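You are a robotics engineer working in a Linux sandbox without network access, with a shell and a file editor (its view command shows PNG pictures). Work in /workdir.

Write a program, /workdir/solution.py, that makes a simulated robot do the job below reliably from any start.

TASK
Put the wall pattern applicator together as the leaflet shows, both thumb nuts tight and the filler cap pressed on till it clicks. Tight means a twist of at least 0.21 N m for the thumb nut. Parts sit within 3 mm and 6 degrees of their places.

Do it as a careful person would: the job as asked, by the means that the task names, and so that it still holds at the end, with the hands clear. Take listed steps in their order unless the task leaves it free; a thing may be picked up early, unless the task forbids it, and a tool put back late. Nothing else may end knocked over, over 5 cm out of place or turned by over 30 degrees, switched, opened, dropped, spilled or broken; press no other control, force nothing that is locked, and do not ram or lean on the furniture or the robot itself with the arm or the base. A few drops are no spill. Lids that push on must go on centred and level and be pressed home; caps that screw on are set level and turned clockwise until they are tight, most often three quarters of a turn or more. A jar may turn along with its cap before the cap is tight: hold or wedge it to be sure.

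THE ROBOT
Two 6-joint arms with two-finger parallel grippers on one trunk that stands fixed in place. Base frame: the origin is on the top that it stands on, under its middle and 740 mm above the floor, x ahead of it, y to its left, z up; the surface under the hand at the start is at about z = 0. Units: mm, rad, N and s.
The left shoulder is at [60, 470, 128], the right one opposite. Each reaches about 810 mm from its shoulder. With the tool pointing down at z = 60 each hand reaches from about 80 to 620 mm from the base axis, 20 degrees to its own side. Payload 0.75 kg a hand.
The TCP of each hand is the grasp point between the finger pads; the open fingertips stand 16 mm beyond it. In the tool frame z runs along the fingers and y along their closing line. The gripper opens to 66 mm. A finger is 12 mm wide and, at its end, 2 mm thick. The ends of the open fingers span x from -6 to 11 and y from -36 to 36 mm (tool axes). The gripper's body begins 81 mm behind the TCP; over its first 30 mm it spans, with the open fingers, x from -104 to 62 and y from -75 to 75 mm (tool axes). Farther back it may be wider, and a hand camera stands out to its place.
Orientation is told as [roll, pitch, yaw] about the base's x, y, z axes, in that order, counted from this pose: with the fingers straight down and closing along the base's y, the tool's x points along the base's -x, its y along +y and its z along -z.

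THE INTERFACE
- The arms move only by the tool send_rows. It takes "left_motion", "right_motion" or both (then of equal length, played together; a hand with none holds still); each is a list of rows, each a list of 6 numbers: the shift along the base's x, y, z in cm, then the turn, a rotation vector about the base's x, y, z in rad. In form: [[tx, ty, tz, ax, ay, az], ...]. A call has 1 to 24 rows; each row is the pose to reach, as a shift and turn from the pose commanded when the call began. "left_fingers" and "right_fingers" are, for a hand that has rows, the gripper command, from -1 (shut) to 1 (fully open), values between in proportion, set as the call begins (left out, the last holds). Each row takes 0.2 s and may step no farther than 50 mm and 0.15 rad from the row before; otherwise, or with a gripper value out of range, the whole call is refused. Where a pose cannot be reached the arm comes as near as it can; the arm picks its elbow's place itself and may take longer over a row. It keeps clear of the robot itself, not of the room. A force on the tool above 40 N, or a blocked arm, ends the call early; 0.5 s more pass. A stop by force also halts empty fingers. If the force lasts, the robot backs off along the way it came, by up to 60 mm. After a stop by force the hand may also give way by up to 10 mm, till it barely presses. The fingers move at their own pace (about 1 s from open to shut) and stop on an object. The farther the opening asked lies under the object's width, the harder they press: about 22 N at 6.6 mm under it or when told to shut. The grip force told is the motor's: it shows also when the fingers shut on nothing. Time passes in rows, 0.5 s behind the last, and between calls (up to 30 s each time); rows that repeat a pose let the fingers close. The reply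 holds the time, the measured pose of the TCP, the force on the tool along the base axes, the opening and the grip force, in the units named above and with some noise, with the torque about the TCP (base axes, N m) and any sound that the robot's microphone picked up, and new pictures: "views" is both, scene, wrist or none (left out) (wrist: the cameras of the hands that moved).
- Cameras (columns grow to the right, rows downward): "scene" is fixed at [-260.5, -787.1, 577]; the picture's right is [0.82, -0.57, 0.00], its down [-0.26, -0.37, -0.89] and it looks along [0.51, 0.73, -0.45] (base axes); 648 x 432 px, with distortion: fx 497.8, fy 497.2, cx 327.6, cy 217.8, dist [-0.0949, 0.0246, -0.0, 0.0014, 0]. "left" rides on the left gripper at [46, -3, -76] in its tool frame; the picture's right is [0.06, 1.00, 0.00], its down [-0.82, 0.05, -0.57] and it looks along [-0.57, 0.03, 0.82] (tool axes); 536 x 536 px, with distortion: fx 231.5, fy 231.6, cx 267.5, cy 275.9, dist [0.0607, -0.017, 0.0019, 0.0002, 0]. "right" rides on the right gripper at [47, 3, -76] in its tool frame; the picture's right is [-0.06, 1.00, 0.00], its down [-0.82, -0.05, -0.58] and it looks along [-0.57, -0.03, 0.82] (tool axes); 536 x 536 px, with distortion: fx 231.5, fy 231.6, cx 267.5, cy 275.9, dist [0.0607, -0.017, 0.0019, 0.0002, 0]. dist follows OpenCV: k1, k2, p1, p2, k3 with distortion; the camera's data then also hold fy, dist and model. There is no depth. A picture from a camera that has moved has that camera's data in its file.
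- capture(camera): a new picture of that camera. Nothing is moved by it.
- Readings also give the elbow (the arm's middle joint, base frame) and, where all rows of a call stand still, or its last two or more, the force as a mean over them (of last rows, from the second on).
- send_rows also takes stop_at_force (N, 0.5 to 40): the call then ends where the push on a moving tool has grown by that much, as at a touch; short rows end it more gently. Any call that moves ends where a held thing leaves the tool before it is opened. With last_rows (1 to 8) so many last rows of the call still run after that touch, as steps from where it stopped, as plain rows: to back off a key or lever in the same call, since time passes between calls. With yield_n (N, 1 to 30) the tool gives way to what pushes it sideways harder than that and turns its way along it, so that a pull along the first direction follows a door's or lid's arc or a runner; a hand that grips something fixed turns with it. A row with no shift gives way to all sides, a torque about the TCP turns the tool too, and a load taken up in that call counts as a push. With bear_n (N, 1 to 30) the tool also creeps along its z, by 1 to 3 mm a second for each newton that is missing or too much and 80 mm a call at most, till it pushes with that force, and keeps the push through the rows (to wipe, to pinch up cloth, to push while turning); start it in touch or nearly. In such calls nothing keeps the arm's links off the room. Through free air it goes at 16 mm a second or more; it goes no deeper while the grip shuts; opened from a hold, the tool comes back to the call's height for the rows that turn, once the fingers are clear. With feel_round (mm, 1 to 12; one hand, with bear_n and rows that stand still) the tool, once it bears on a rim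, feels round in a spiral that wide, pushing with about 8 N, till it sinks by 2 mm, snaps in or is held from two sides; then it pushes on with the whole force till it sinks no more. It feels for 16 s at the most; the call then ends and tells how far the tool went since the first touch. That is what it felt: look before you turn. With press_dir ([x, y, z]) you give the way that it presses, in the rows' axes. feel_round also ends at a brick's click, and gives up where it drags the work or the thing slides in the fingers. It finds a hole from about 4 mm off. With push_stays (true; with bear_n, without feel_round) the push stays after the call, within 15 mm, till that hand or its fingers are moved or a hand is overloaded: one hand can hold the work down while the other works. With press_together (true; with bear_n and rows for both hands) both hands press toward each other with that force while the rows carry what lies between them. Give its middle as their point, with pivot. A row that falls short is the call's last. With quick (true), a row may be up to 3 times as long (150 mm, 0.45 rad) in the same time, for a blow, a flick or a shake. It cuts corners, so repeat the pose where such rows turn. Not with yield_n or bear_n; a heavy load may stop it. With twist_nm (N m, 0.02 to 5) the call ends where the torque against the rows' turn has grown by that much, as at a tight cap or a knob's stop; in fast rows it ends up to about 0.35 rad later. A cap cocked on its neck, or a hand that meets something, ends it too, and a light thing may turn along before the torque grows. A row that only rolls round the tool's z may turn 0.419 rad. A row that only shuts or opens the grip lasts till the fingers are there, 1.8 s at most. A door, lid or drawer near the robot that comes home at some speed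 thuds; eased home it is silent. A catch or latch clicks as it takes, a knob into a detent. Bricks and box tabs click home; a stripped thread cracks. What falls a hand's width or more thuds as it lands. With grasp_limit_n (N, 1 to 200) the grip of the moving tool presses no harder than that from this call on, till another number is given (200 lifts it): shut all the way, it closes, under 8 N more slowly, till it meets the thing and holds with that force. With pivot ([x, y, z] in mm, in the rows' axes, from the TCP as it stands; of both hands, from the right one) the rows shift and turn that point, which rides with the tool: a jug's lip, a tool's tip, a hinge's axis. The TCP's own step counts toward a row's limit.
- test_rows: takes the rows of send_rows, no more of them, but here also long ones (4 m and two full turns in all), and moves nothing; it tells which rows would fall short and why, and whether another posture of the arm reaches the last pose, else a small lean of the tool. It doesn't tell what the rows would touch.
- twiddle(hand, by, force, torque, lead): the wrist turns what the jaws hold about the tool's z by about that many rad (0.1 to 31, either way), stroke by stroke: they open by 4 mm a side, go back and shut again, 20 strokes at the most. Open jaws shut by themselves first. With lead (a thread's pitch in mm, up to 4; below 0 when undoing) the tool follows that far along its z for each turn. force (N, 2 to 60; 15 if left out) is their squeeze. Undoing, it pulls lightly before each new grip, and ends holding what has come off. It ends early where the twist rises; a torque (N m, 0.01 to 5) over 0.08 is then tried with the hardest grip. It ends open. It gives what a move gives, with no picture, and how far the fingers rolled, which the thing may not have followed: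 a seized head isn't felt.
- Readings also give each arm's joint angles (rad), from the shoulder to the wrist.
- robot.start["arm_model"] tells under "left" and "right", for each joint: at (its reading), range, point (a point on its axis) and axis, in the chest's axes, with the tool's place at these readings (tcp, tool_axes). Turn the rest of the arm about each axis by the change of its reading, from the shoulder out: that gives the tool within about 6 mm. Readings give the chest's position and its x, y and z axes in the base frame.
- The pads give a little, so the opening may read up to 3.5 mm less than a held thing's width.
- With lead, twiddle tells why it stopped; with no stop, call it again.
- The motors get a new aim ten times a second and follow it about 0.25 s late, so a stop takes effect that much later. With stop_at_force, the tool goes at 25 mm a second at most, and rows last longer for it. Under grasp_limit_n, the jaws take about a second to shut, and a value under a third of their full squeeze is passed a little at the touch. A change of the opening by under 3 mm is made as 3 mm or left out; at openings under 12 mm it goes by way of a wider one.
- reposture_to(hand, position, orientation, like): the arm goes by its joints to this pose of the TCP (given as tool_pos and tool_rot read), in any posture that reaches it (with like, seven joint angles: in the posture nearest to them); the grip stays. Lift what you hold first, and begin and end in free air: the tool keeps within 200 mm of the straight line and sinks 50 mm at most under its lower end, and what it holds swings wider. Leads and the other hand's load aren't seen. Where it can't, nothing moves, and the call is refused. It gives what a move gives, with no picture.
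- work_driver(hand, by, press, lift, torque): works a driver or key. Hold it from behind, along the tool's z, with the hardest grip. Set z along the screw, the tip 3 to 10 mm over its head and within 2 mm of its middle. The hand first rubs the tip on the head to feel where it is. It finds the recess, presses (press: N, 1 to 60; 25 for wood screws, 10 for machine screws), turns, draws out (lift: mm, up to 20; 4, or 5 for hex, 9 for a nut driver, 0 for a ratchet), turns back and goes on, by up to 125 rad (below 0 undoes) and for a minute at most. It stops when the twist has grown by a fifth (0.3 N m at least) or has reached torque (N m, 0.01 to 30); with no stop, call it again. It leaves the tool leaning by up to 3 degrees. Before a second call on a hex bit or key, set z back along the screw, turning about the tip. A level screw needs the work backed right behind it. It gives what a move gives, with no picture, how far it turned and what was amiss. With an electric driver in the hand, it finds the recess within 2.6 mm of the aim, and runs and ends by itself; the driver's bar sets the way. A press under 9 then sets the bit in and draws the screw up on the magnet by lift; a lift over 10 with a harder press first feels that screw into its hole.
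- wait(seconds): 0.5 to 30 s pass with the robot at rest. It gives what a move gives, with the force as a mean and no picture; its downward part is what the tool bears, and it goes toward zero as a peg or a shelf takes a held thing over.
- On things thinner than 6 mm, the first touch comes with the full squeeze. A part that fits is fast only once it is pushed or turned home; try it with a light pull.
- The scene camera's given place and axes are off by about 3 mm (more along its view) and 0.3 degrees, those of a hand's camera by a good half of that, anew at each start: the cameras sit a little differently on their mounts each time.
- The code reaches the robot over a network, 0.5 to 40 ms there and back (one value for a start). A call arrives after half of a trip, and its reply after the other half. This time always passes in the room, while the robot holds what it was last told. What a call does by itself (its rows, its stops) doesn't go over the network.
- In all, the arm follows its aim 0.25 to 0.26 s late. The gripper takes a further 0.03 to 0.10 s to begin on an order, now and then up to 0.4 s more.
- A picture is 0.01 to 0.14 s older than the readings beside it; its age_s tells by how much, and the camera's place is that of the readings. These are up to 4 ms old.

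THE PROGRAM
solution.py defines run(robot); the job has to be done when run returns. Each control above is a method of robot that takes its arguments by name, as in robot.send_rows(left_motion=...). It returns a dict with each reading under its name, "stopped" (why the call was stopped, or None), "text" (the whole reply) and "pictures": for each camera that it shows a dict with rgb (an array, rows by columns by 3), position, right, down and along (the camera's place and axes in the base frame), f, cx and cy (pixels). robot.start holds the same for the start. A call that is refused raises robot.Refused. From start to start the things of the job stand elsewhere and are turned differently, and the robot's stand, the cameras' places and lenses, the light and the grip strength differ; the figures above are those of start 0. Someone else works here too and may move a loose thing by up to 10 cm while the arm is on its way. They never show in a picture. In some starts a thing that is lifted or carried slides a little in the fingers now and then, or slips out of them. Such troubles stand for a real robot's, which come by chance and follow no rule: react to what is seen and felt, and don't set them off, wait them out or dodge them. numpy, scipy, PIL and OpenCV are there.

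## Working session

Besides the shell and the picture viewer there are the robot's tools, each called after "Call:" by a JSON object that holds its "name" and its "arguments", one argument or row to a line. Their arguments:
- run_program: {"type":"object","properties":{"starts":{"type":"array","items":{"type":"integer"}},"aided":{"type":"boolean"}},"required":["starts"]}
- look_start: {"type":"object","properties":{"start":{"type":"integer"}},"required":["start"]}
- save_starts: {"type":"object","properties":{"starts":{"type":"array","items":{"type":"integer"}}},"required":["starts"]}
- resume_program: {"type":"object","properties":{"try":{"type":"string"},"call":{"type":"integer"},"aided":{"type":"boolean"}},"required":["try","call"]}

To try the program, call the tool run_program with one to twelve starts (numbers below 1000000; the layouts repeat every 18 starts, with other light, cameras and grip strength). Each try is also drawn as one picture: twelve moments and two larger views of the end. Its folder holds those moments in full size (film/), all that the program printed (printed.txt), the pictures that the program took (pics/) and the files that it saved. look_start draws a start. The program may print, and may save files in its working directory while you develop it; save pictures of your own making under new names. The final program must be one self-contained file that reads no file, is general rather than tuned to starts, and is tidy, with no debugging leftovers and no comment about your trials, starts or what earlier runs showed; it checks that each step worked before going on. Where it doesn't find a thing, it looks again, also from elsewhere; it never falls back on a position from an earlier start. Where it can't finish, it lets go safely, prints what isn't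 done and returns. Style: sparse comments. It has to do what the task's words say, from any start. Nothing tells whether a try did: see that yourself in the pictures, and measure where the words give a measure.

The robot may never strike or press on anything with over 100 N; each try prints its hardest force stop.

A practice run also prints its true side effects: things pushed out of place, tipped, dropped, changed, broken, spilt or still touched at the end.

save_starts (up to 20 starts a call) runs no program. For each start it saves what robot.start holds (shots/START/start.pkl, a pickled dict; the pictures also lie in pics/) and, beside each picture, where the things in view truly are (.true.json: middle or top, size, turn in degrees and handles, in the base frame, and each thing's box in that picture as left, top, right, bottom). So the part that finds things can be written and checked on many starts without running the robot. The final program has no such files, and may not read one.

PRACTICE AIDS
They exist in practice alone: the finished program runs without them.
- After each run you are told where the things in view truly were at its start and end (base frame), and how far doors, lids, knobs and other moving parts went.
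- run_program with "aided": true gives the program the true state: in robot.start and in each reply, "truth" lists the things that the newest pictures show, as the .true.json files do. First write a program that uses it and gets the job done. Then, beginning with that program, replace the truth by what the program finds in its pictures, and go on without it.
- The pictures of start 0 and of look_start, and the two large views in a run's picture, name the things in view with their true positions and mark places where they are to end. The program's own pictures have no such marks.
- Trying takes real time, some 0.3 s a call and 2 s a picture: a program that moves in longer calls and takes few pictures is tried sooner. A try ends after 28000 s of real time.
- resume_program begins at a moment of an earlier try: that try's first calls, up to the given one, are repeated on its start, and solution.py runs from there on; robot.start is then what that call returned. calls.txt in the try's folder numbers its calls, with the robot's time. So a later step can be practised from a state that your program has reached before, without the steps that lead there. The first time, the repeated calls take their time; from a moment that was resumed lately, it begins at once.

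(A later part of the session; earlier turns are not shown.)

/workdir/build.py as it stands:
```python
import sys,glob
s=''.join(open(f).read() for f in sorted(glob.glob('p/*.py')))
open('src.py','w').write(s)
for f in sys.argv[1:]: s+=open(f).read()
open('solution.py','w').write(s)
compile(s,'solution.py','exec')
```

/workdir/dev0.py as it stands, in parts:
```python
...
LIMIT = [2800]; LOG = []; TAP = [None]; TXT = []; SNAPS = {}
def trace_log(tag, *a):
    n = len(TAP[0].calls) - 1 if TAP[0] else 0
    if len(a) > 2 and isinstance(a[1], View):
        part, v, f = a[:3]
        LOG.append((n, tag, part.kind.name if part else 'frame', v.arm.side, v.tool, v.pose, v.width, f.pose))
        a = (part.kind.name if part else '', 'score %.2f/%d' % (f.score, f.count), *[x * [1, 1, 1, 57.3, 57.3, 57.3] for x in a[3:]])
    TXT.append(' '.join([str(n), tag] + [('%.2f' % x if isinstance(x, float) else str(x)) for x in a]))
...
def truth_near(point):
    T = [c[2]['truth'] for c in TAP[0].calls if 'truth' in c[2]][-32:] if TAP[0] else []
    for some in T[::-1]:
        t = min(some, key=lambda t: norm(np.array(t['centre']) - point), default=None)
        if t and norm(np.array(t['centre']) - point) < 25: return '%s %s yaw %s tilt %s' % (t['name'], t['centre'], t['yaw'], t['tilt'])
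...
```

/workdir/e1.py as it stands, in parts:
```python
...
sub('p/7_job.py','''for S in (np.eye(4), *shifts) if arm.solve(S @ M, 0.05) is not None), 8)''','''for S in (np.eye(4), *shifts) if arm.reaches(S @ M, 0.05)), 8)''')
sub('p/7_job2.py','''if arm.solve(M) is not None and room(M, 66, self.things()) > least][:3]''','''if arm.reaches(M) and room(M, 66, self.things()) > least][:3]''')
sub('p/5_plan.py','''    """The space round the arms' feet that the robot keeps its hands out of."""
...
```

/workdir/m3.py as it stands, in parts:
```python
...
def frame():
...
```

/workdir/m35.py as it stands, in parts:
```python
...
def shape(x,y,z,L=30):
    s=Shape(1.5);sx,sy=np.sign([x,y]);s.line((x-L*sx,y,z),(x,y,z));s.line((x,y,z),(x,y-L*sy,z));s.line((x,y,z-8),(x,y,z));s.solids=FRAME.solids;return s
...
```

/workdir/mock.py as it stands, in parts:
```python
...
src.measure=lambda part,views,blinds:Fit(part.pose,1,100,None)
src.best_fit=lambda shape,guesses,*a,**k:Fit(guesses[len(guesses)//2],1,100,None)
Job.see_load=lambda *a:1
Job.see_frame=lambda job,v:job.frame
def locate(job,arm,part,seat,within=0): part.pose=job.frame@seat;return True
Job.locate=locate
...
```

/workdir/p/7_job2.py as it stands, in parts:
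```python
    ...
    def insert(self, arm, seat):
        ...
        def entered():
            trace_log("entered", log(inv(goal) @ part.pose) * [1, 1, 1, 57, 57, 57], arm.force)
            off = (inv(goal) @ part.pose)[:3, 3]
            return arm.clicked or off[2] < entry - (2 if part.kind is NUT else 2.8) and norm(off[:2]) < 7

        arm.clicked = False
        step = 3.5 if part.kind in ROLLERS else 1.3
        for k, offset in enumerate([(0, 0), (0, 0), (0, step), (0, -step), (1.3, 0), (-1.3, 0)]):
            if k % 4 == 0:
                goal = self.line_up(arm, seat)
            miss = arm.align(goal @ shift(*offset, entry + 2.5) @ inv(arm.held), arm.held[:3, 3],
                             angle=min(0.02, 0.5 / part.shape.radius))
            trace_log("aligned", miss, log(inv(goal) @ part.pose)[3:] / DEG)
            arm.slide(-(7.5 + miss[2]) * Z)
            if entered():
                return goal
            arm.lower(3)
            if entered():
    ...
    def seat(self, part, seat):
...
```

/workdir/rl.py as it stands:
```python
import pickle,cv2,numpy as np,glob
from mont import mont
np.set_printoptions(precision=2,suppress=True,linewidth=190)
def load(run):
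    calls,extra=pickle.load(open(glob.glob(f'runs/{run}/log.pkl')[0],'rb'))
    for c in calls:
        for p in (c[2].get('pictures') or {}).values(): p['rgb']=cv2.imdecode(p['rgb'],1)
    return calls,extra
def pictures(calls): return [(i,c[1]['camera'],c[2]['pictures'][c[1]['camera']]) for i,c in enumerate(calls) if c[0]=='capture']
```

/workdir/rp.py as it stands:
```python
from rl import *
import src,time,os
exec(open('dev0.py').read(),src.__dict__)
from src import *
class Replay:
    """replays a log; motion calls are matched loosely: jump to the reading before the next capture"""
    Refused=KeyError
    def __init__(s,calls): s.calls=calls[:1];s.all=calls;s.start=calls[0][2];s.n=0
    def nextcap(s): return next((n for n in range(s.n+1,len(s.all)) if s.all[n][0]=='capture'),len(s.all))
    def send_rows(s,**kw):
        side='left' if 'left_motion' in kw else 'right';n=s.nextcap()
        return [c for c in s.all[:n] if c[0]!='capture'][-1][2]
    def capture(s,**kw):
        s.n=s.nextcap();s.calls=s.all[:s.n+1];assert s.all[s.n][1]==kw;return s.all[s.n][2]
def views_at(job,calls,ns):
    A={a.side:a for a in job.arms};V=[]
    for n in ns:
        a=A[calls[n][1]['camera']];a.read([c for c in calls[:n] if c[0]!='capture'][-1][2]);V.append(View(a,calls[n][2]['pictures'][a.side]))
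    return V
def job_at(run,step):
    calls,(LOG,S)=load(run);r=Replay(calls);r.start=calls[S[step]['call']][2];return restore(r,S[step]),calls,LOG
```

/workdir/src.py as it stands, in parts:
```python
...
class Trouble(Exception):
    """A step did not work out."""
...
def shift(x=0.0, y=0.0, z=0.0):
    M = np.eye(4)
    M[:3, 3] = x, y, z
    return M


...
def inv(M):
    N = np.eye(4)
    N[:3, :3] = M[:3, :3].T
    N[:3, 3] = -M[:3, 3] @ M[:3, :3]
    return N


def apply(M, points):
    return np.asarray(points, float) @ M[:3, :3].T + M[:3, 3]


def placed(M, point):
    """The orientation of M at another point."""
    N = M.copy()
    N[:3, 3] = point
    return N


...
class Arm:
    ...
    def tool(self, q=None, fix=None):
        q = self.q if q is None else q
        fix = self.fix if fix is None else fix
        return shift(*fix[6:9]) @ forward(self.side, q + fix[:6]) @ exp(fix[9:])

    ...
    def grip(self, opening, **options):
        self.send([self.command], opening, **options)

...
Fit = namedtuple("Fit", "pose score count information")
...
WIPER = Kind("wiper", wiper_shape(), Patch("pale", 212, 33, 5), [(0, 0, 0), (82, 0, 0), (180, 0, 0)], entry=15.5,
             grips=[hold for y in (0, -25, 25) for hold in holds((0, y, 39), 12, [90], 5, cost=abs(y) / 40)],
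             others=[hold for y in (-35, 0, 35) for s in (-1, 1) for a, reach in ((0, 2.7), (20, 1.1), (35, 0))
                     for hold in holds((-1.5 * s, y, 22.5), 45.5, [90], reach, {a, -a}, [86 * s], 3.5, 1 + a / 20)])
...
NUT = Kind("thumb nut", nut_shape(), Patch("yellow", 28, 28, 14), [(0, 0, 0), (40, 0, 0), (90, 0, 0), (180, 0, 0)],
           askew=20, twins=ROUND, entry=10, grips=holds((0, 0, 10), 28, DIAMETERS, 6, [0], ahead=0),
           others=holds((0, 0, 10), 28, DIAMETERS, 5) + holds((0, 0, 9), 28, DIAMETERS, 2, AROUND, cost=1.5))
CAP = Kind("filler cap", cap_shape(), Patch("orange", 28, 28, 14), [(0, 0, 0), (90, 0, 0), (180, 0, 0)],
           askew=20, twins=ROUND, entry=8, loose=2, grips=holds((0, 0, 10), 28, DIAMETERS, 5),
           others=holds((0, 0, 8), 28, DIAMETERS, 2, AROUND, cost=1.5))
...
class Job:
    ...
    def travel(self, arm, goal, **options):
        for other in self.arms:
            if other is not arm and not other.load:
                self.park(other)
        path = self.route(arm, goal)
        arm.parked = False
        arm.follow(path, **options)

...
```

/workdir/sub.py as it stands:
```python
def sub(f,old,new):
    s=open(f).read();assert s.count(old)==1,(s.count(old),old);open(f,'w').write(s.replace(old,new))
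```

```bash
cd /workdir && python3 - <<'EOF'
from sub import sub
sub('p/7_job2.py','''            if k % 4 == 0:
''','''            if k % 4 == 0 or part.kind is NUT:
''')
sub('mock.py','''Job.see_load=lambda *a:1
''','''Job.see_load=lambda *a:1
src.search=lambda shape,guesses,*a,**k:guesses
''')
sub('mock.py','''src.best_fit=lambda shape,guesses,*a,**k:Fit(guesses[len(guesses)//2],1,100,None)''','''src.best_fit=lambda shape,guesses,*a,**k:Fit(k['axes']@shift(z=-39) if len(guesses)==26 else guesses[len(guesses)//2],1,100,None)''')
EOF
cat > dev7.py <<'EOF'

# test harness: a lengthwise error at the wiper's first insertion; a nut and the cap are let go over the work
LIMIT[0] = 3000
DONE = set()
_witness, _insert = Job.witness, Job.insert
def dice(job): return np.random.default_rng(int(abs(job.frame[0, 3]) * 1000) + len(DONE))
def witness(job, arm, frame):
    _witness(job, arm, frame)
    trace_log('wiper truth', truth_near(arm.load.middle), apply(job.frame @ inv(frame) @ arm.tool() @ arm.held, WIPER.shape.middle))
    if WIPER not in DONE:
        err = dice(job).choice([-15, -12, -8, -4, 4, 8, 12, 15]); DONE.add(WIPER); arm.held = arm.held @ shift(y=err); trace_log('FORCED', err)
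def insert(job, arm, seat):
    part = arm.load
    if part.kind in (NUT, CAP) and part.kind not in DONE and dice(job).random() < (0.9 if part.kind is NUT else 0.5):
        r = dice(job); r.random(); DONE.add(part.kind)
        spot = shift(r.uniform(-60, 80), np.sign(seat[1, 3]) * r.uniform(0, 95), 108)
        job.travel(arm, job.frame @ placed(seat, spot[:3, 3]) @ inv(arm.held))
        arm.load = None; trace_log('DROP', part.kind.name, part.middle, spot[:3, 3])
        arm.grip(min(66, arm.width + 12)); part.known = False
        raise Trouble('dropped for the test')
    DONE.add(part.kind) if part.kind is not WIPER else 0
    return _insert(job, arm, seat)
Job.witness, Job.insert = witness, insert
EOF
python3 build.py dev0.py dev1.py >/dev/null; seq 100 117 | OMP_NUM_THREADS=1 xargs -P2 -n1 python3 mock.py 2>&1 | cut -c1-200 | tail -30; python3 build.py dev0.py dev1.py dev7.py
```

```text
100 sim 910s cpu 22s 0:LL 1:rrLL 2:rrLL 3:RR 4:RR 5:RR 6:LL 7:LL 8:LL 9:RR 10:LL 11:RR 12:rrLL 13:rrRR 14:RR {}
101 sim 976s cpu 24s 0:rrLL 1:rrLL 2:rrLL 3:rrLL 4:RR 5:RR 6:LL 7:LL 8:LL 9:RR 10:rrLL 11:RR 12:LL 13:RR 14:LL {}
103 sim 926s cpu 24s 0:LL 1:LL 2:rrLL 3:RR 4:RR 5:RR 6:LL 7:LL 8:LL 9:rr 10:rrLL 11:RR 12:rrLL 13:rrRR 14:RR {}
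102 sim 943s cpu 26s 0:LL 1:rrLL 2:rrLL 3:RR 4:RR 5:rrRR 6:LL 7:LL 8:LL 9:RR 10:rrLL 11:RR 12:rrLL 13:RR 14:RR {}
104 sim 891s cpu 22s 0:LL 1:rrLL 2:rrLL 3:RR 4:RR 5:RR 6:LL 7:LL 8:LL 9:RR 10:rrLL 11:RR 12:rrLL 13:RR 14:RR {}
105 sim 888s cpu 27s 0:LL 1:rrLL 2:rrLL 3:RR 4:rrRR 5:RR 6:LL 7:LL 8:LL 9:RR 10:rrLL 11:RR 12:LL 13:RR 14:RR {2: (np.float64(-1.1), 'right', array([463., -72.,  26.]), 'descend', 'pick')}
107 sim 864s cpu 20s 0:LL 1:rrLL 2:rrLL 3:RR 4:RR 5:RR 6:LL 7:LL 8:LL 9:RR 10:RR 11:RR 12:rrLL 13:RR 14:RR {}
106 sim 1058s cpu 30s 0:LL 1:LL 2:LL 3:rrLL 4:rrLL 5:rrLL 6:LL 7:LL 8:LL 9:rr 10:rrLL 11:RR 12:LL 13:rrLL 14:llLL {}
108 sim 908s cpu 20s 0:rrLL 1:rrLL 2:rrLL 3:RR 4:RR 5:RR 6:LL 7:LL 8:LL 9:RR 10:LL 11:RR 12:LL 13:rrRR 14:RR {}
109 sim 933s cpu 23s 0:LL 1:rrLL 2:rrLL 3:RR 4:RR 5:RR 6:LL 7:LL 8:LL 9:rr 10:rrLL 11:RR 12:rrLL 13:RR 14:RR {11: (np.float64(-1.7), 'right', array([ 195., -403.,   44.]), 'descend', 'pick')}
110 sim 807s cpu 17s 0:LL 1:LL 2:rrLL 3:RR 4:RR 5:RR 6:LL 7:LL 8:LL 9:RR 10:RR 11:RR 12:rrLL 13:RR 14:RR {}
111 sim 992s cpu 28s 0:rrLL 1:rrLL 2:rrLL 3:RR 4:RR 5:rrRR 6:LL 7:LL 8:LL 9:rr 10:LL 11:RR 12:rrLL 13:RR 14:RR {5: (np.float64(-2.7), 'right', array([ 136., -362.,   46.]), 'descend', 'pick')}
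112 sim 841s cpu 17s 0:LL 1:LL 2:rrLL 3:RR 4:RR 5:RR 6:LL 7:LL 8:LL 9:RR 10:rrLL 11:RR 12:rrLL 13:RR 14:RR {}
113 sim 920s cpu 22s 0:rrLL 1:rrLL 2:rrLL 3:RR 4:RR 5:RR 6:LL 7:LL 8:LL 9:RR 10:LL 11:RR 12:rrLL 13:RR 14:LL {11: (np.float64(-2.1), 'right', array([ 339., -335.,   20.]), 'pick', 'fetch')}
114 sim 972s cpu 26s 0:rrLL 1:rrLL 2:rrLL 3:RR 4:RR 5:RR 6:LL 7:LL 8:LL 9:rr 10:LL 11:RR 12:rrLL 13:RR 14:RR {}
115 sim 858s cpu 22s 0:LL 1:LL 2:LL 3:RR 4:LL 5:rrRR 6:LL 7:LL 8:LL 9:rr 10:LL 11:RR 12:rrLL 13:RR 14:LL {}
116 sim 943s cpu 25s 0:rrLL 1:rrLL 2:rrLL 3:RR 4:RR 5:RR 6:LL 7:LL 8:LL 9:rr 10:LL 11:RR 12:rrLL 13:RR 14:RR {}
117 sim 779s cpu 19s 0:LL 1:llLL 2:RR 3:RR 4:RR 5:RR 6:LL 7:LL 8:LL 9:rr 10:RR 11:RR 12:RR 13:RR 14:RR {}
```

Call:
{"name": "run_program", "arguments": {
  "starts": [3007,3009,3012,3013,3014,3015,3019,3022,3016,3017],
  "aided": true
}}

```text
start 3007: the program ran to its end; ended at 1630 s after 851 calls; force stops 0; side effects: none; picture: runs/042_start3007/film.png
truly, at the start (base frame, mm): bearing block middle [313.0, -227.0, 13.0], turned -23.0 degrees; bearing block middle [357.0, -192.0, 13.0], turned -46.0 degrees; bearing block middle [397.0, -317.0, 13.0], turned 131.0 degrees; bearing block middle [161.0, -12.0, 13.0], turned -98.0 degrees; bearing block middle [196.0, -126.0, 13.0], turned -136.0 degrees; bearing block middle [414.0, -453.0, 13.0], turned -17.0 degrees; pattern roller middle [351.0, 325.0, 40.0], turned -90.0 degrees; sponge roller middle [441.0, 325.0, 40.0], turned -90.0 degrees; scoop roller middle [261.0, 325.0, 40.0], turned -90.0 degrees; keeper bar middle [136.0, -228.0, 5.0], turned 97.0 degrees; keeper bar middle [205.0, -403.0, 5.0], turned -110.0 degrees; paint wiper middle [563.0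, -281.0, 5.0], turned -135.0 degrees; thumb nut middle [181.0, -322.0, 8.0], turned -124.0 degrees; thumb nut middle [519.0, -135.0, 8.0], turned 17.0 degrees; filler cap middle [151.0, -76.0, 8.0], turned -43.0 degrees; applicator frame middle [387.0, 30.0, 48.0], turned -90.0 degrees
truly, at the end (base frame, mm): bearing block middle [367.0, 137.0, 57.0], turned -90.0 degrees; pattern roller middle [263.0, 30.0, 61.0], turned -90.0 degrees; sponge roller middle [314.0, 30.0, 61.0], turned -90.0 degrees; scoop roller middle [366.0, 30.0, 61.0], turned -90.0 degrees; keeper bar middle [316.0, 137.0, 75.0], turned -90.0 degrees; paint wiper middle [400.0, 29.0, 63.0], turned -90.0 degrees; thumb nut middle [289.0, 137.0, 88.0], turned 56.0 degrees; filler cap middle [435.0, -20.0, 64.0], turned -103.0 degrees; concealed hinge middle [282.0, -543.0, 26.0], turned -90.0 degrees; concealed hinge middle [282.0, -637.0, 26.0], turned -90.0 degrees; hinge damper middle [400.0, -590.0, 11.0], turned -90.0 degrees; hinge damper middle [400.0, -650.0, 11.0], turned -90.0 degrees; arm cover middle [465.0, -590.0, 7.0], turned -90.0 degrees; arm cover middle [465.0, -650.0, 7.0], turned -90.0 degrees
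Trying the wiper again: it does not sit right in the fingers
Trying the wiper again: it is not all the way down

start 3009: the program ran to its end; ended at 2304 s after 1139 calls; force stops 0; side effects: none; picture: runs/042_start3009/film.png
truly, at the start (base frame, mm): bearing block middle [357.0, -98.0, 13.0], turned 49.0 degrees; bearing block middle [136.0, -375.0, 13.0], turned -124.0 degrees; bearing block middle [361.0, -305.0, 13.0], turned 160.0 degrees; bearing block middle [23.0, -191.0, 13.0], turned 79.0 degrees; bearing block middle [151.0, -208.0, 13.0], turned -150.0 degrees; bearing block middle [329.0, -153.0, 13.0], turned 160.0 degrees; pattern roller middle [301.0, 375.0, 40.0], turned -90.0 degrees; sponge roller middle [391.0, 375.0, 40.0], turned -90.0 degrees; scoop roller middle [211.0, 375.0, 40.0], turned -90.0 degrees; keeper bar middle [253.0, -294.0, 13.0], turned -86.0 degrees; keeper bar middle [261.0, -142.0, 5.0], turned -154.0 degrees; paint wiper middle [519.0, -100.0, 5.0], turned -86.0 degrees; thumb nut middle [341.0, -210.0, 8.0], turned 22.0 degrees; thumb nut middle [29.0, -107.0, 8.0], turned -104.0 degrees; filler cap middle [100.0, -321.0, 8.0], turned -66.0 degrees; applicator frame middle [337.0, 80.0, 48.0], turned -90.0 degrees
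truly, at the end (base frame, mm): bearing block middle [212.0, -28.0, 57.0], turned 90.0 degrees; bearing block middle [317.0, -27.0, 57.0], turned 90.0 degrees; bearing block middle [264.0, -28.0, 57.0], turned -90.0 degrees; bearing block middle [212.0, 186.0, 57.0], turned -90.0 degrees; pattern roller middle [212.0, 80.0, 61.0], turned -90.0 degrees; sponge roller middle [264.0, 79.0, 61.0], turned -90.0 degrees; scoop roller middle [317.0, 80.0, 61.0], turned -90.0 degrees; keeper bar middle [265.0, -27.0, 75.0], turned -89.0 degrees; keeper bar middle [264.0, 186.0, 75.0], turned -89.0 degrees; paint wiper middle [349.0, 79.0, 63.0], turned -90.0 degrees; thumb nut middle [238.0, -28.0, 88.0], turned 32.0 degrees; thumb nut middle [238.0, 186.0, 88.0], turned 27.0 degrees; filler cap middle [384.0, 29.0, 64.0], turned 164.0 degrees; concealed hinge middle [232.0, -587.0, 26.0], turned -90.0 degrees; concealed hinge middle [232.0, -493.0, 26.0], turned -90.0 degrees; hinge damper middle [350.0, -540.0, 11.0], turned -90.0 degrees
Trying the wiper again: it is not all the way down
Trying the thumb nut again: dropped for the test
Trying the thumb nut again: it is nowhere to be seen
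Trying the thumb nut again: there is no way to hold it
Trying the thumb nut again: it is not where it was
Trying the thumb nut again: it is not where it was

start 3012: the program ran to its end; ended at 3003 s after 1473 calls; force stops 0; side effects: none; picture: runs/042_start3012/film.png
truly, at the start (base frame, mm): bearing block middle [184.0, -252.0, 13.0], turned 96.0 degrees; bearing block middle [231.0, -230.0, 13.0], turned 175.0 degrees; bearing block middle [143.0, -279.0, 13.0], turned 14.0 degrees; bearing block middle [323.0, -238.0, 13.0], turned -48.0 degrees; bearing block middle [223.0, -271.0, 13.0], turned 42.0 degrees; bearing block middle [475.0, -140.0, 13.0], turned 113.0 degrees; pattern roller middle [301.0, 325.0, 40.0], turned -90.0 degrees; sponge roller middle [391.0, 325.0, 40.0], turned -90.0 degrees; scoop roller middle [211.0, 325.0, 40.0], turned -90.0 degrees; keeper bar middle [72.0, -205.0, 5.0], turned 72.0 degrees; paint wiper middle [578.0, -166.0, 5.0], turned 103.0 degrees; thumb nut middle [332.0, -172.0, 8.0], turned -57.0 degrees; thumb nut middle [365.0, -440.0, 8.0], turned 163.0 degrees; filler cap middle [111.0, -9.0, 8.0], turned 16.0 degrees; applicator frame middle [337.0, 30.0, 48.0], turned -90.0 degrees; applicator leaflet middle [563.0, 342.0, 133.0], turned -92.0 degrees
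truly, at the end (base frame, mm): bearing block middle [213.0, 137.0, 57.0], turned -90.0 degrees; bearing block middle [213.0, -77.0, 57.0], turned -90.0 degrees; bearing block middle [317.0, -76.0, 57.0], turned -90.0 degrees; bearing block middle [265.0, -76.0, 57.0], turned -90.0 degrees; pattern roller middle [213.0, 31.0, 61.0], turned -90.0 degrees; sponge roller middle [264.0, 31.0, 61.0], turned -90.0 degrees; scoop roller middle [318.0, 30.0, 61.0], turned -90.0 degrees; keeper bar middle [265.0, 137.0, 75.0], turned -90.0 degrees; keeper bar middle [265.0, -76.0, 75.0], turned -88.0 degrees; paint wiper middle [350.0, 30.0, 63.0], turned 90.0 degrees; thumb nut middle [287.0, 45.0, 85.0], turned 34.0 degrees; thumb nut middle [239.0, 138.0, 88.0], turned -91.0 degrees; filler cap middle [111.0, -9.0, 8.0], turned 16.0 degrees; concealed hinge middle [232.0, -543.0, 26.0], turned -90.0 degrees; hinge damper middle [350.0, -590.0, 11.0], turned -90.0 degrees; arm cover middle [415.0, -590.0, 7.0], turned -90.0 degrees
Trying the bearing block again: it is not where it was
Trying the wiper again: it is not at its place
Trying the wiper again: it is not where it was
Trying the wiper again: it is not where it was
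Trying the thumb nut again: dropped for the test
Trying the thumb nut again: it is not where it was
Trying the thumb nut again: it is not where it was
Trying the thumb nut again: it is nowhere to be seen
Trying the thumb nut again: it is nowhere to be seen
Trying the thumb nut again: it is nowhere to be seen
Trying the thumb nut again: it is not where it was
Trying the thumb nut again: it is nowhere to be seen
Trying the thumb nut again: the grip missed
Trying the thumb nut again: it is nowhere to be seen
Trying the thumb nut again: it is not where it was

start 3013: the program ran to its end; ended at 3002 s after 1422 calls; force stops 0; side effects: pr cap is still touched; picture: runs/042_start3013/film.png
truly, at the start (base frame, mm): bearing block middle [253.0, -86.0, 13.0], turned 177.0 degrees; bearing block middle [115.0, 42.0, 13.0], turned -134.0 degrees; bearing block middle [132.0, 176.0, 13.0], turned 97.0 degrees; bearing block middle [459.0, -34.0, 13.0], turned -96.0 degrees; bearing block middle [115.0, -5.0, 13.0], turned -57.0 degrees; bearing block middle [57.0, 150.0, 13.0], turned -20.0 degrees; pattern roller middle [300.0, 425.0, 40.0], turned -90.0 degrees; sponge roller middle [390.0, 425.0, 40.0], turned -90.0 degrees; scoop roller middle [210.0, 425.0, 40.0], turned -90.0 degrees; keeper bar middle [80.0, -85.0, 5.0], turned -103.0 degrees; keeper bar middle [105.0, -215.0, 5.0], turned 173.0 degrees; paint wiper middle [360.0, -207.0, 5.0], turned -88.0 degrees; thumb nut middle [608.0, -14.0, 8.0], turned 52.0 degrees; thumb nut middle [262.0, -234.0, 8.0], turned 12.0 degrees; filler cap middle [236.0, -145.0, 8.0], turned -99.0 degrees; applicator frame middle [337.0, 130.0, 48.0], turned -90.0 degrees
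truly, at the end (base frame, mm): bearing block middle [316.0, 23.0, 57.0], turned 90.0 degrees; bearing block middle [213.0, 237.0, 57.0], turned -90.0 degrees; bearing block middle [212.0, 23.0, 57.0], turned -90.0 degrees; bearing block middle [265.0, 23.0, 57.0], turned 90.0 degrees; pattern roller middle [212.0, 130.0, 61.0], turned -90.0 degrees; sponge roller middle [265.0, 131.0, 61.0], turned -90.0 degrees; scoop roller middle [317.0, 129.0, 61.0], turned -90.0 degrees; keeper bar middle [266.0, 238.0, 75.0], turned -90.0 degrees; keeper bar middle [265.0, 23.0, 75.0], turned 90.0 degrees; paint wiper middle [351.0, 129.0, 63.0], turned 90.0 degrees; thumb nut middle [242.0, 125.0, 85.0], turned -37.0 degrees; thumb nut middle [239.0, 237.0, 88.0], turned 67.0 degrees; filler cap middle [385.0, 79.0, 79.0], turned 3.0 degrees; applicator frame middle [337.0, 130.0, 48.0], turned -90.0 degrees; concealed hinge middle [233.0, -537.0, 26.0], turned -90.0 degrees; concealed hinge middle [233.0, -443.0, 26.0], turned -90.0 degrees
Trying the wiper again: it is not all the way down
Trying the thumb nut again: dropped for the test
Trying the thumb nut again: it is nowhere to be seen
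Trying the thumb nut again: it is nowhere to be seen
Trying the thumb nut again: it is nowhere to be seen
Trying the thumb nut again: it is not where it was
Trying the thumb nut again: it is not where it was
Trying the thumb nut again: it is not where it was
Trying the thumb nut again: it is not where it was
Trying the thumb nut again: it is not where it was
Trying the thumb nut again: there is no way to hold it
Trying the thumb nut again: the fingers do not get down to it
Trying the thumb nut again: it is not where it was
Trying the thumb nut again: it is nowhere to be seen
Trying the thumb nut again: it is not where it was
Trying the thumb nut again: there is no way to hold it
Trying the thumb nut again: there is no way to hold it
FAILED thumb nut it is not where it was
Trying the filler cap again: dropped for the test

start 3014: the program ran to its end; ended at 2635 s after 1398 calls; force stops 0; side effects: none; picture: runs/042_start3014/film.png
truly, at the start (base frame, mm): bearing block middle [397.0, -333.0, 13.0], turned 156.0 degrees; bearing block middle [357.0, -106.0, 13.0], turned -115.0 degrees; bearing block middle [290.0, -168.0, 13.0], turned 59.0 degrees; bearing block middle [65.0, -243.0, 13.0], turned 143.0 degrees; bearing block middle [294.0, -350.0, 13.0], turned 91.0 degrees; bearing block middle [336.0, -384.0, 13.0], turned -109.0 degrees; pattern roller middle [351.0, 375.0, 40.0], turned -90.0 degrees; sponge roller middle [441.0, 375.0, 40.0], turned -90.0 degrees; scoop roller middle [261.0, 375.0, 40.0], turned -90.0 degrees; keeper bar middle [121.0, -90.0, 5.0], turned -79.0 degrees; keeper bar middle [325.0, -254.0, 11.0], turned 72.0 degrees; paint wiper middle [561.0, -281.0, 5.0], turned -111.0 degrees; thumb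 nut middle [384.0, -173.0, 8.0], turned 37.0 degrees; thumb nut middle [142.0, -160.0, 8.0], turned -98.0 degrees; filler cap middle [202.0, -212.0, 8.0], turned -52.0 degrees; applicator frame middle [387.0, 80.0, 48.0], turned -90.0 degrees
truly, at the end (base frame, mm): bearing block middle [366.0, -28.0, 57.0], turned 90.0 degrees; bearing block middle [366.0, 186.0, 57.0], turned 90.0 degrees; bearing block middle [314.0, 186.0, 57.0], turned -90.0 degrees; bearing block middle [262.0, 186.0, 57.0], turned -90.0 degrees; bearing block middle [262.0, -28.0, 57.0], turned -90.0 degrees; pattern roller middle [381.0, 311.0, 56.0], turned -87.0 degrees; sponge roller middle [314.0, 79.0, 61.0], turned -90.0 degrees; scoop roller middle [366.0, 79.0, 61.0], turned -90.0 degrees; keeper bar middle [314.0, 187.0, 75.0], turned 90.0 degrees; keeper bar middle [315.0, -27.0, 75.0], turned 90.0 degrees; paint wiper middle [401.0, 81.0, 63.0], turned -90.0 degrees; thumb nut middle [288.0, 187.0, 88.0], turned -65.0 degrees; thumb nut middle [288.0, -27.0, 88.0], turned 164.0 degrees; filler cap middle [434.0, 30.0, 64.0], turned 61.0 degrees; concealed hinge middle [282.0, -587.0, 26.0], turned -90.0 degrees; concealed hinge middle [282.0, -493.0, 26.0], turned -90.0 degrees
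Trying the pattern roller again: it slipped out of the fingers
Trying the pattern roller again: it is nowhere to be seen
Trying the pattern roller again: it is nowhere to be seen
Trying the pattern roller again: it is nowhere to be seen
Trying the pattern roller again: it is nowhere to be seen
Trying the pattern roller again: it is not where it was
Trying the pattern roller again: it is nowhere to be seen
Trying the pattern roller again: it is nowhere to be seen
Trying the pattern roller again: it is nowhere to be seen
Trying the pattern roller again: it is nowhere to be seen
Trying the pattern roller again: it is nowhere to be seen
FAILED pattern roller it is nowhere to be seen
Trying the wiper again: it is not all the way down
Trying the thumb nut again: dropped for the test
Trying the filler cap again: it slipped out of the fingers

start 3015: the program ran to its end; ended at 2847 s after 1389 calls; force stops 1, the hardest at 41 N; side effects: none; picture: runs/042_start3015/film.png
truly, at the start (base frame, mm): bearing block middle [83.0, -38.0, 13.0], turned -145.0 degrees; bearing block middle [329.0, -416.0, 13.0], turned 113.0 degrees; bearing block middle [4.0, -313.0, 13.0], turned -132.0 degrees; bearing block middle [202.0, -244.0, 13.0], turned 3.0 degrees; bearing block middle [130.0, -44.0, 13.0], turned 37.0 degrees; bearing block middle [104.0, -86.0, 13.0], turned -11.0 degrees; pattern roller middle [301.0, 225.0, 40.0], turned -90.0 degrees; sponge roller middle [391.0, 225.0, 40.0], turned -90.0 degrees; scoop roller middle [211.0, 225.0, 40.0], turned -90.0 degrees; keeper bar middle [60.0, -261.0, 5.0], turned 77.0 degrees; keeper bar middle [349.0, -511.0, 5.0], turned -6.0 degrees; paint wiper middle [478.0, -314.0, 5.0], turned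 98.0 degrees; thumb nut middle [331.0, -259.0, 8.0], turned -84.0 degrees; thumb nut middle [252.0, -409.0, 8.0], turned -74.0 degrees; filler cap middle [279.0, -288.0, 8.0], turned 69.0 degrees; applicator frame middle [337.0, -70.0, 48.0], turned -90.0 degrees
truly, at the end (base frame, mm): bearing block middle [265.0, 37.0, 57.0], turned -90.0 degrees; bearing block middle [317.0, 37.0, 57.0], turned 90.0 degrees; bearing block middle [213.0, 37.0, 57.0], turned -90.0 degrees; pattern roller middle [213.0, -69.0, 61.0], turned -90.0 degrees; sponge roller middle [265.0, -71.0, 61.0], turned -90.0 degrees; scoop roller middle [317.0, -69.0, 61.0], turned -90.0 degrees; keeper bar middle [265.0, 37.0, 75.0], turned 90.0 degrees; keeper bar middle [264.0, -178.0, 75.0], turned 90.0 degrees; paint wiper middle [350.0, -70.0, 63.0], turned 90.0 degrees; thumb nut middle [239.0, 37.0, 88.0], turned 43.0 degrees; thumb nut middle [238.0, -177.0, 88.0], turned -79.0 degrees; filler cap middle [385.0, -120.0, 64.0], turned -147.0 degrees; concealed hinge middle [232.0, -643.0, 26.0], turned -90.0 degrees; hinge damper middle [350.0, -690.0, 11.0], turned -90.0 degrees; concealed hinge middle [232.0, -737.0, 26.0], turned -90.0 degrees; hinge damper middle [350.0, -750.0, 11.0], turned -90.0 degrees
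Trying the wiper again: it is not all the way down
Trying the thumb nut again: dropped for the test
Trying the thumb nut again: it is nowhere to be seen
Trying the thumb nut again: it is not where it was
Trying the thumb nut again: it is not where it was
Trying the thumb nut again: it is not where it was
Trying the thumb nut again: it slipped out of the fingers
Trying the thumb nut again: stopped in row 6 (left hand): the force on the tool passed its limit at 41 N (the readings are from after the stop); the commanded pose is now the measured one
Trying the thumb nut again: it slipped out of the fingers
Trying the thumb nut again: it slipped out of the fingers
Trying the thumb nut again: the fingers do not get down to it
Trying the thumb nut again: the fingers do not get down to it
Trying the filler cap again: dropped for the test

start 3019: the program ran to its end; ended at 1623 s after 832 calls; force stops 0; side effects: none; picture: runs/042_start3019/film.png
truly, at the start (base frame, mm): bearing block middle [173.0, 83.0, 13.0], turned 30.0 degrees; bearing block middle [121.0, 85.0, 13.0], turned 72.0 degrees; bearing block middle [521.0, -156.0, 13.0], turned 121.0 degrees; bearing block middle [277.0, -422.0, 13.0], turned -63.0 degrees; bearing block middle [352.0, -395.0, 13.0], turned 37.0 degrees; bearing block middle [170.0, -323.0, 13.0], turned 50.0 degrees; pattern roller middle [351.0, 375.0, 40.0], turned -90.0 degrees; sponge roller middle [441.0, 375.0, 40.0], turned -90.0 degrees; scoop roller middle [261.0, 375.0, 40.0], turned -90.0 degrees; keeper bar middle [183.0, -187.0, 5.0], turned -60.0 degrees; keeper bar middle [283.0, -316.0, 5.0], turned 175.0 degrees; paint wiper middle [399.0, -183.0, 5.0], turned 83.0 degrees; thumb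 nut middle [326.0, -199.0, 8.0], turned 179.0 degrees; thumb nut middle [609.0, -171.0, 8.0], turned -86.0 degrees; filler cap middle [444.0, -378.0, 8.0], turned 49.0 degrees; applicator frame middle [387.0, 80.0, 48.0], turned -90.0 degrees
truly, at the end (base frame, mm): bearing block middle [367.0, 187.0, 57.0], turned 90.0 degrees; bearing block middle [315.0, 187.0, 57.0], turned 90.0 degrees; bearing block middle [263.0, 187.0, 57.0], turned -90.0 degrees; bearing block middle [314.0, -27.0, 57.0], turned 90.0 degrees; bearing block middle [366.0, -27.0, 57.0], turned -90.0 degrees; pattern roller middle [262.0, 80.0, 61.0], turned -90.0 degrees; sponge roller middle [314.0, 79.0, 61.0], turned -90.0 degrees; scoop roller middle [366.0, 80.0, 61.0], turned -90.0 degrees; keeper bar middle [314.0, 186.0, 75.0], turned 90.0 degrees; keeper bar middle [315.0, -28.0, 75.0], turned 90.0 degrees; paint wiper middle [400.0, 79.0, 63.0], turned -90.0 degrees; thumb nut middle [289.0, 187.0, 88.0], turned -161.0 degrees; thumb nut middle [288.0, -27.0, 88.0], turned -70.0 degrees; filler cap middle [435.0, 30.0, 64.0], turned 78.0 degrees; concealed hinge middle [282.0, -587.0, 26.0], turned -90.0 degrees; concealed hinge middle [282.0, -493.0, 26.0], turned -90.0 degrees
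Trying the wiper again: it is not all the way down
Trying the filler cap again: dropped for the test

start 3022: the program ran to its end; ended at 2046 s after 999 calls; force stops 0; side effects: none; picture: runs/042_start3022/film.png
truly, at the start (base frame, mm): bearing block middle [299.0, 8.0, 13.0], turned 150.0 degrees; bearing block middle [168.0, 60.0, 13.0], turned -117.0 degrees; bearing block middle [157.0, 230.0, 13.0], turned 78.0 degrees; bearing block middle [413.0, 2.0, 13.0], turned -68.0 degrees; bearing block middle [593.0, -30.0, 13.0], turned -84.0 degrees; bearing block middle [29.0, -75.0, 13.0], turned 68.0 degrees; pattern roller middle [350.0, 475.0, 40.0], turned -90.0 degrees; sponge roller middle [440.0, 475.0, 40.0], turned -90.0 degrees; scoop roller middle [260.0, 475.0, 40.0], turned -90.0 degrees; keeper bar middle [311.0, -165.0, 13.0], turned 94.0 degrees; keeper bar middle [308.0, -237.0, 13.0], turned -87.0 degrees; paint wiper middle [225.0, -301.0, 5.0], turned 180.0 degrees; thumb nut middle [363.0, -82.0, 8.0], turned 166.0 degrees; thumb nut middle [177.0, 6.0, 8.0], turned -46.0 degrees; filler cap middle [681.0, 34.0, 8.0], turned 28.0 degrees; applicator frame middle [387.0, 180.0, 48.0], turned -90.0 degrees
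truly, at the end (base frame, mm): bearing block middle [367.0, 74.0, 57.0], turned 90.0 degrees; bearing block middle [314.0, 73.0, 57.0], turned 90.0 degrees; bearing block middle [262.0, 73.0, 57.0], turned -90.0 degrees; pattern roller middle [262.0, 181.0, 61.0], turned 90.0 degrees; sponge roller middle [314.0, 181.0, 61.0], turned 90.0 degrees; scoop roller middle [367.0, 180.0, 61.0], turned -90.0 degrees; keeper bar middle [315.0, 287.0, 75.0], turned -90.0 degrees; keeper bar middle [314.0, 73.0, 75.0], turned 90.0 degrees; paint wiper middle [400.0, 181.0, 63.0], turned 90.0 degrees; thumb nut middle [289.0, 288.0, 88.0], turned 163.0 degrees; filler cap middle [434.0, 130.0, 64.0], turned 68.0 degrees; concealed hinge middle [283.0, -487.0, 26.0], turned -90.0 degrees; concealed hinge middle [283.0, -393.0, 26.0], turned -90.0 degrees; hinge damper middle [400.0, -500.0, 11.0], turned -90.0 degrees; hinge damper middle [400.0, -440.0, 11.0], turned -90.0 degrees; arm cover middle [465.0, -500.0, 7.0], turned -90.0 degrees
Trying the bearing block again: it is not where it was
Trying the wiper again: it is not all the way down
Trying the wiper again: it is not all the way down
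Trying the thumb nut again: dropped for the test
Trying the thumb nut again: it is nowhere to be seen

start 3016: the program ran to its end; ended at 3009 s after 1384 calls; force stops 0; side effects: none; picture: runs/042_start3016/film.png
truly, at the start (base frame, mm): bearing block middle [105.0, -278.0, 13.0], turned 50.0 degrees; bearing block middle [163.0, 30.0, 13.0], turned -74.0 degrees; bearing block middle [351.0, -174.0, 13.0], turned 80.0 degrees; bearing block middle [329.0, -122.0, 13.0], turned -37.0 degrees; bearing block middle [245.0, -267.0, 13.0], turned -179.0 degrees; bearing block middle [272.0, -188.0, 13.0], turned -38.0 degrees; pattern roller middle [350.0, 375.0, 40.0], turned -90.0 degrees; sponge roller middle [440.0, 375.0, 40.0], turned -90.0 degrees; scoop roller middle [260.0, 375.0, 40.0], turned -90.0 degrees; keeper bar middle [389.0, -383.0, 5.0], turned 164.0 degrees; keeper bar middle [159.0, -128.0, 5.0], turned -40.0 degrees; paint wiper middle [461.0, -210.0, 28.0], turned -90.0 degrees; thumb nut middle [275.0, -99.0, 8.0], turned -136.0 degrees; thumb nut middle [628.0, -205.0, 8.0], turned 89.0 degrees; filler cap middle [170.0, -259.0, 8.0], turned 0.0 degrees; applicator frame middle [387.0, 80.0, 48.0], turned -90.0 degrees
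truly, at the end (base frame, mm): pattern roller middle [263.0, 80.0, 61.0], turned -90.0 degrees; sponge roller middle [315.0, 81.0, 61.0], turned -90.0 degrees; scoop roller middle [368.0, 79.0, 61.0], turned -90.0 degrees; keeper bar middle [316.0, -26.0, 75.0], turned 90.0 degrees; keeper bar middle [315.0, 187.0, 75.0], turned 90.0 degrees; paint wiper middle [403.0, 80.0, 63.0], turned -90.0 degrees; thumb nut middle [345.0, 120.0, 85.0], turned 146.0 degrees; thumb nut middle [628.0, -205.0, 8.0], turned 89.0 degrees; filler cap middle [170.0, -259.0, 8.0], turned 0.0 degrees; applicator frame middle [388.0, 80.0, 48.0], turned -90.0 degrees; concealed hinge middle [283.0, -587.0, 26.0], turned -90.0 degrees; concealed hinge middle [283.0, -493.0, 26.0], turned -90.0 degrees; hinge damper middle [400.0, -540.0, 11.0], turned -90.0 degrees; hinge damper middle [400.0, -600.0, 11.0], turned -90.0 degrees; arm cover middle [465.0, -540.0, 7.0], turned -90.0 degrees; arm cover middle [465.0, -600.0, 7.0], turned -90.0 degrees
Trying the bearing block again: it is not where it was
Trying the bearing block again: it slipped out of the fingers
Trying the wiper again: it is not all the way down
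Trying the thumb nut again: dropped for the test
Trying the thumb nut again: it is nowhere to be seen
Trying the thumb nut again: it is nowhere to be seen
Trying the thumb nut again: the fingers do not get down to it
Trying the thumb nut again: the fingers do not get down to it
Trying the thumb nut again: the fingers do not get down to it
Trying the thumb nut again: it is not where it was
Trying the thumb nut again: it is nowhere to be seen
Trying the thumb nut again: it is nowhere to be seen
Trying the thumb nut again: it is nowhere to be seen
Trying the thumb nut again: it is nowhere to be seen
FAILED thumb nut it is not where it was
Trying the thumb nut again: it is nowhere to be seen
Trying the thumb nut again: it is nowhere to be seen
Trying the thumb nut again: it is nowhere to be seen
Trying the thumb nut again: it is nowhere to be seen
Trying the thumb nut again: it is nowhere to be seen

start 3017: the program ran to its end; ended at 3020 s after 1409 calls; force stops 0; side effects: none; picture: runs/042_start3017/film.png
truly, at the start (base frame, mm): bearing block middle [66.0, -117.0, 13.0], turned 105.0 degrees; bearing block middle [567.0, -101.0, 13.0], turned -112.0 degrees; bearing block middle [101.0, -294.0, 13.0], turned -92.0 degrees; bearing block middle [477.0, -84.0, 13.0], turned -16.0 degrees; bearing block middle [71.0, -238.0, 13.0], turned -75.0 degrees; bearing block middle [293.0, -146.0, 13.0], turned 11.0 degrees; pattern roller middle [300.0, 425.0, 40.0], turned -90.0 degrees; sponge roller middle [390.0, 425.0, 40.0], turned -90.0 degrees; scoop roller middle [210.0, 425.0, 40.0], turned -90.0 degrees; keeper bar middle [290.0, -230.0, 11.0], turned -53.0 degrees; keeper bar middle [266.0, -342.0, 5.0], turned -100.0 degrees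; paint wiper middle [411.0, -160.0, 28.0], turned -90.0 degrees; thumb nut middle [194.0, -74.0, 8.0], turned -141.0 degrees; thumb nut middle [332.0, -31.0, 8.0], turned -133.0 degrees; filler cap middle [263.0, -87.0, 8.0], turned -73.0 degrees; applicator frame middle [337.0, 130.0, 48.0], turned -90.0 degrees
truly, at the end (base frame, mm): bearing block middle [66.0, -117.0, 13.0], turned 105.0 degrees; bearing block middle [567.0, -101.0, 13.0], turned -112.0 degrees; bearing block middle [101.0, -294.0, 13.0], turned -92.0 degrees; bearing block middle [71.0, -238.0, 13.0], turned -75.0 degrees; bearing block middle [293.0, -146.0, 13.0], turned 11.0 degrees; pattern roller middle [300.0, 425.0, 40.0], turned -90.0 degrees; sponge roller middle [390.0, 425.0, 40.0], turned -90.0 degrees; scoop roller middle [210.0, 425.0, 40.0], turned -90.0 degrees; keeper bar middle [290.0, -230.0, 11.0], turned -53.0 degrees; keeper bar middle [266.0, -342.0, 5.0], turned -100.0 degrees; paint wiper middle [411.0, -160.0, 28.0], turned -90.0 degrees; thumb nut middle [194.0, -74.0, 8.0], turned -141.0 degrees; thumb nut middle [332.0, -31.0, 8.0], turned -133.0 degrees; filler cap middle [263.0, -87.0, 8.0], turned -73.0 degrees; concealed hinge middle [233.0, -537.0, 26.0], turned -90.0 degrees; concealed hinge middle [233.0, -443.0, 26.0], turned -90.0 degrees
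Trying the bearing block again: it is nowhere to be seen
Trying the bearing block again: it is nowhere to be seen
Trying the bearing block again: it is nowhere to be seen
Trying the bearing block again: it is not where it was
Trying the bearing block again: there is no way to hold it
Trying the bearing block again: it is not where it was
Trying the bearing block again: there is no way to hold it
Trying the bearing block again: it is not where it was
Trying the bearing block again: there is no way to hold it
Trying the bearing block again: it is nowhere to be seen
Trying the bearing block again: it is nowhere to be seen
FAILED bearing block it is not where it was
Trying the bearing block again: it is nowhere to be seen
Trying the bearing block again: it is nowhere to be seen
Trying the bearing block again: it is nowhere to be seen
Trying the bearing block again: it is nowhere to be seen
Trying the bearing block again: there is no way to hold it
Trying the bearing block again: something is in the way
Trying the bearing block again: there is no way to hold it
Trying the bearing block again: it is nowhere to be seen
Trying the bearing block again: there is no way to hold it
Trying the bearing block again: it is not where it was
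Trying the bearing block again: something is in the way
FAILED bearing block it is nowhere to be seen
Trying the bearing block again: it is nowhere to be seen
Trying the bearing block again: it is nowhere to be seen
Trying the bearing block again: it is nowhere to be seen
```

```bash
cd /workdir; head -22 runs/042_start3017/log.txt | cut -c1-200; python3 - <<'EOF'
from rp import *
calls,(LOG,S)=load('042_start3017');print(np.array(S[0]['frame']).round(2),[np.array(a['fix']).round(3) for a in S[0]['arms']],[np.array(a['mount'])[:3,3].round(1) for a in S[0]['arms']],S[0]['call'])
print([(n,c[0],c[2]['stopped']) for n,c in enumerate(calls[:S[0]['call']]) if c[2].get('stopped') or c[0] not in('send_rows','capture')])
print([(n,c[1]['camera'][0]) for n,c in enumerate(calls[:S[0]['call']+2]) if c[0]=='capture'])
EOF
```

```text
71 found sponge roller 0.83 [390.86 425.85  40.  ] [0. 0. 1.] sponge roller [390.0, 425.0, 40.0] yaw -90.0 tilt 9
71 found pattern roller 0.74 [298.81 426.4   40.11] [-0. -0.  1.] pattern roller [300.0, 425.0, 40.0] yaw -90.0 tilt 9
71 found scoop roller 0.81 [209.82 427.14  40.49] [0. 0. 1.] scoop roller [210.0, 425.0, 40.0] yaw -90.0 tilt 9
71 found wiper stand 1.00 [ 408.49 -159.76   10.04] [0.   0.01 1.  ] paint wiper [411.0, -160.0, 28.0] yaw -90.0 tilt 2
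71 found wiper 0.75 [ 403.77 -157.35   28.05] [ 0.01 -0.    1.  ] paint wiper [411.0, -160.0, 28.0] yaw -90.0 tilt 2
71 found keeper bar 0.77 [ 261.68 -340.76    5.01] [-0. -0.  1.] keeper bar [266.0, -342.0, 5.0] yaw -100.0 tilt 0
71 found filler cap 0.83 [260.97 -87.74   8.01] [ 0. -0.  1.] filler cap [263.0, -87.0, 8.0] yaw -73.0 tilt 0
71 found thumb nut 0.85 [330.16 -31.01   8.  ] [ 0. -0.  1.] thumb nut [332.0, -31.0, 8.0] yaw -133.0 tilt 0
71 found thumb nut 0.80 [191.63 -72.65   7.97] [ 0. -0.  1.] thumb nut [194.0, -74.0, 8.0] yaw -141.0 tilt 0
71 found bearing block 0.73 [ 234.69 -621.56    9.99] [-1.  0.  0.] None
71 found bearing block 0.73 [ 291.25 -146.1    13.01] [-0.  0.  1.] bearing block [293.0, -146.0, 13.0] yaw 11.0 tilt 0
71 STEP 0 bearing block t 125.60
109 TROUBLE bearing block it is nowhere to be seen
147 TROUBLE bearing block it is nowhere to be seen
185 TROUBLE bearing block it is nowhere to be seen
223 found bearing block 0.59 [  95.91 -291.43   13.  ] [ 0.  0. -1.] bearing block [101.0, -294.0, 13.0] yaw -92.0 tilt 0
223 plan bearing block True right [-0.  0. -1.]
228 pick bearing block score 0.54/252 [ 1.11  2.4  -4.33  0.2  -0.13 -1.17]
228 last [0.48 0.59] [-0.03 -0.09  0.13] [  96.97 -293.78   30.35] bearing block [101.0, -294.0, 13.0] yaw -92.0 tilt 0
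228 TROUBLE bearing block it is not where it was
277 found bearing block 0.50 [478.74 397.96  58.  ] [ 0.  0. -1.] None
277 plan bearing block False left [ 0.73 -0.   -0.68] 4.90 [ 328.74 -113.5     7.  ] [ 0. -1.  0.]
[[  1.     0.     0.   263.75]
 [ -0.     1.     0.   131.13]
 [  0.     0.     1.     0.  ]
 [  0.     0.     0.     1.  ]] [array([ 0.03,  0.01,  0.  , -0.08, -0.  ,  0.06, -0.16, -1.8 ,  1.42,  0.16, -0.09, -0.19, -0.  , -0.  , -0.  ]), array([ 0.  ,  0.  , -0.  , -0.02,  0.02, -0.05,  0.16,  1.8 ,  2.12,  0.25, -0.01, -1.  , -0.  , -0.  , -0.  ])] [array([ 47.2,  -3.2, -76.6]), array([ 43.8,   2.1, -72.2])] 71
[(0, 'start', None)]
[(4, 'l'), (6, 'l'), (8, 'l'), (10, 'l'), (12, 'l'), (14, 'l'), (16, 'l'), (18, 'l'), (20, 'l'), (23, 'r'), (25, 'r'), (27, 'r'), (29, 'r'), (31, 'r'), (33, 'r'), (35, 'r'), (37, 'r'), (39, 'r'), (42, 'l'), (44, 'l'), (46, 'l'), (48, 'l'), (50, 'l'), (52, 'l'), (54, 'l'), (57, 'r'), (59, 'r'), (61, 'r'), (63, 'r'), (65, 'r'), (67, 'r'), (69, 'r')]
```

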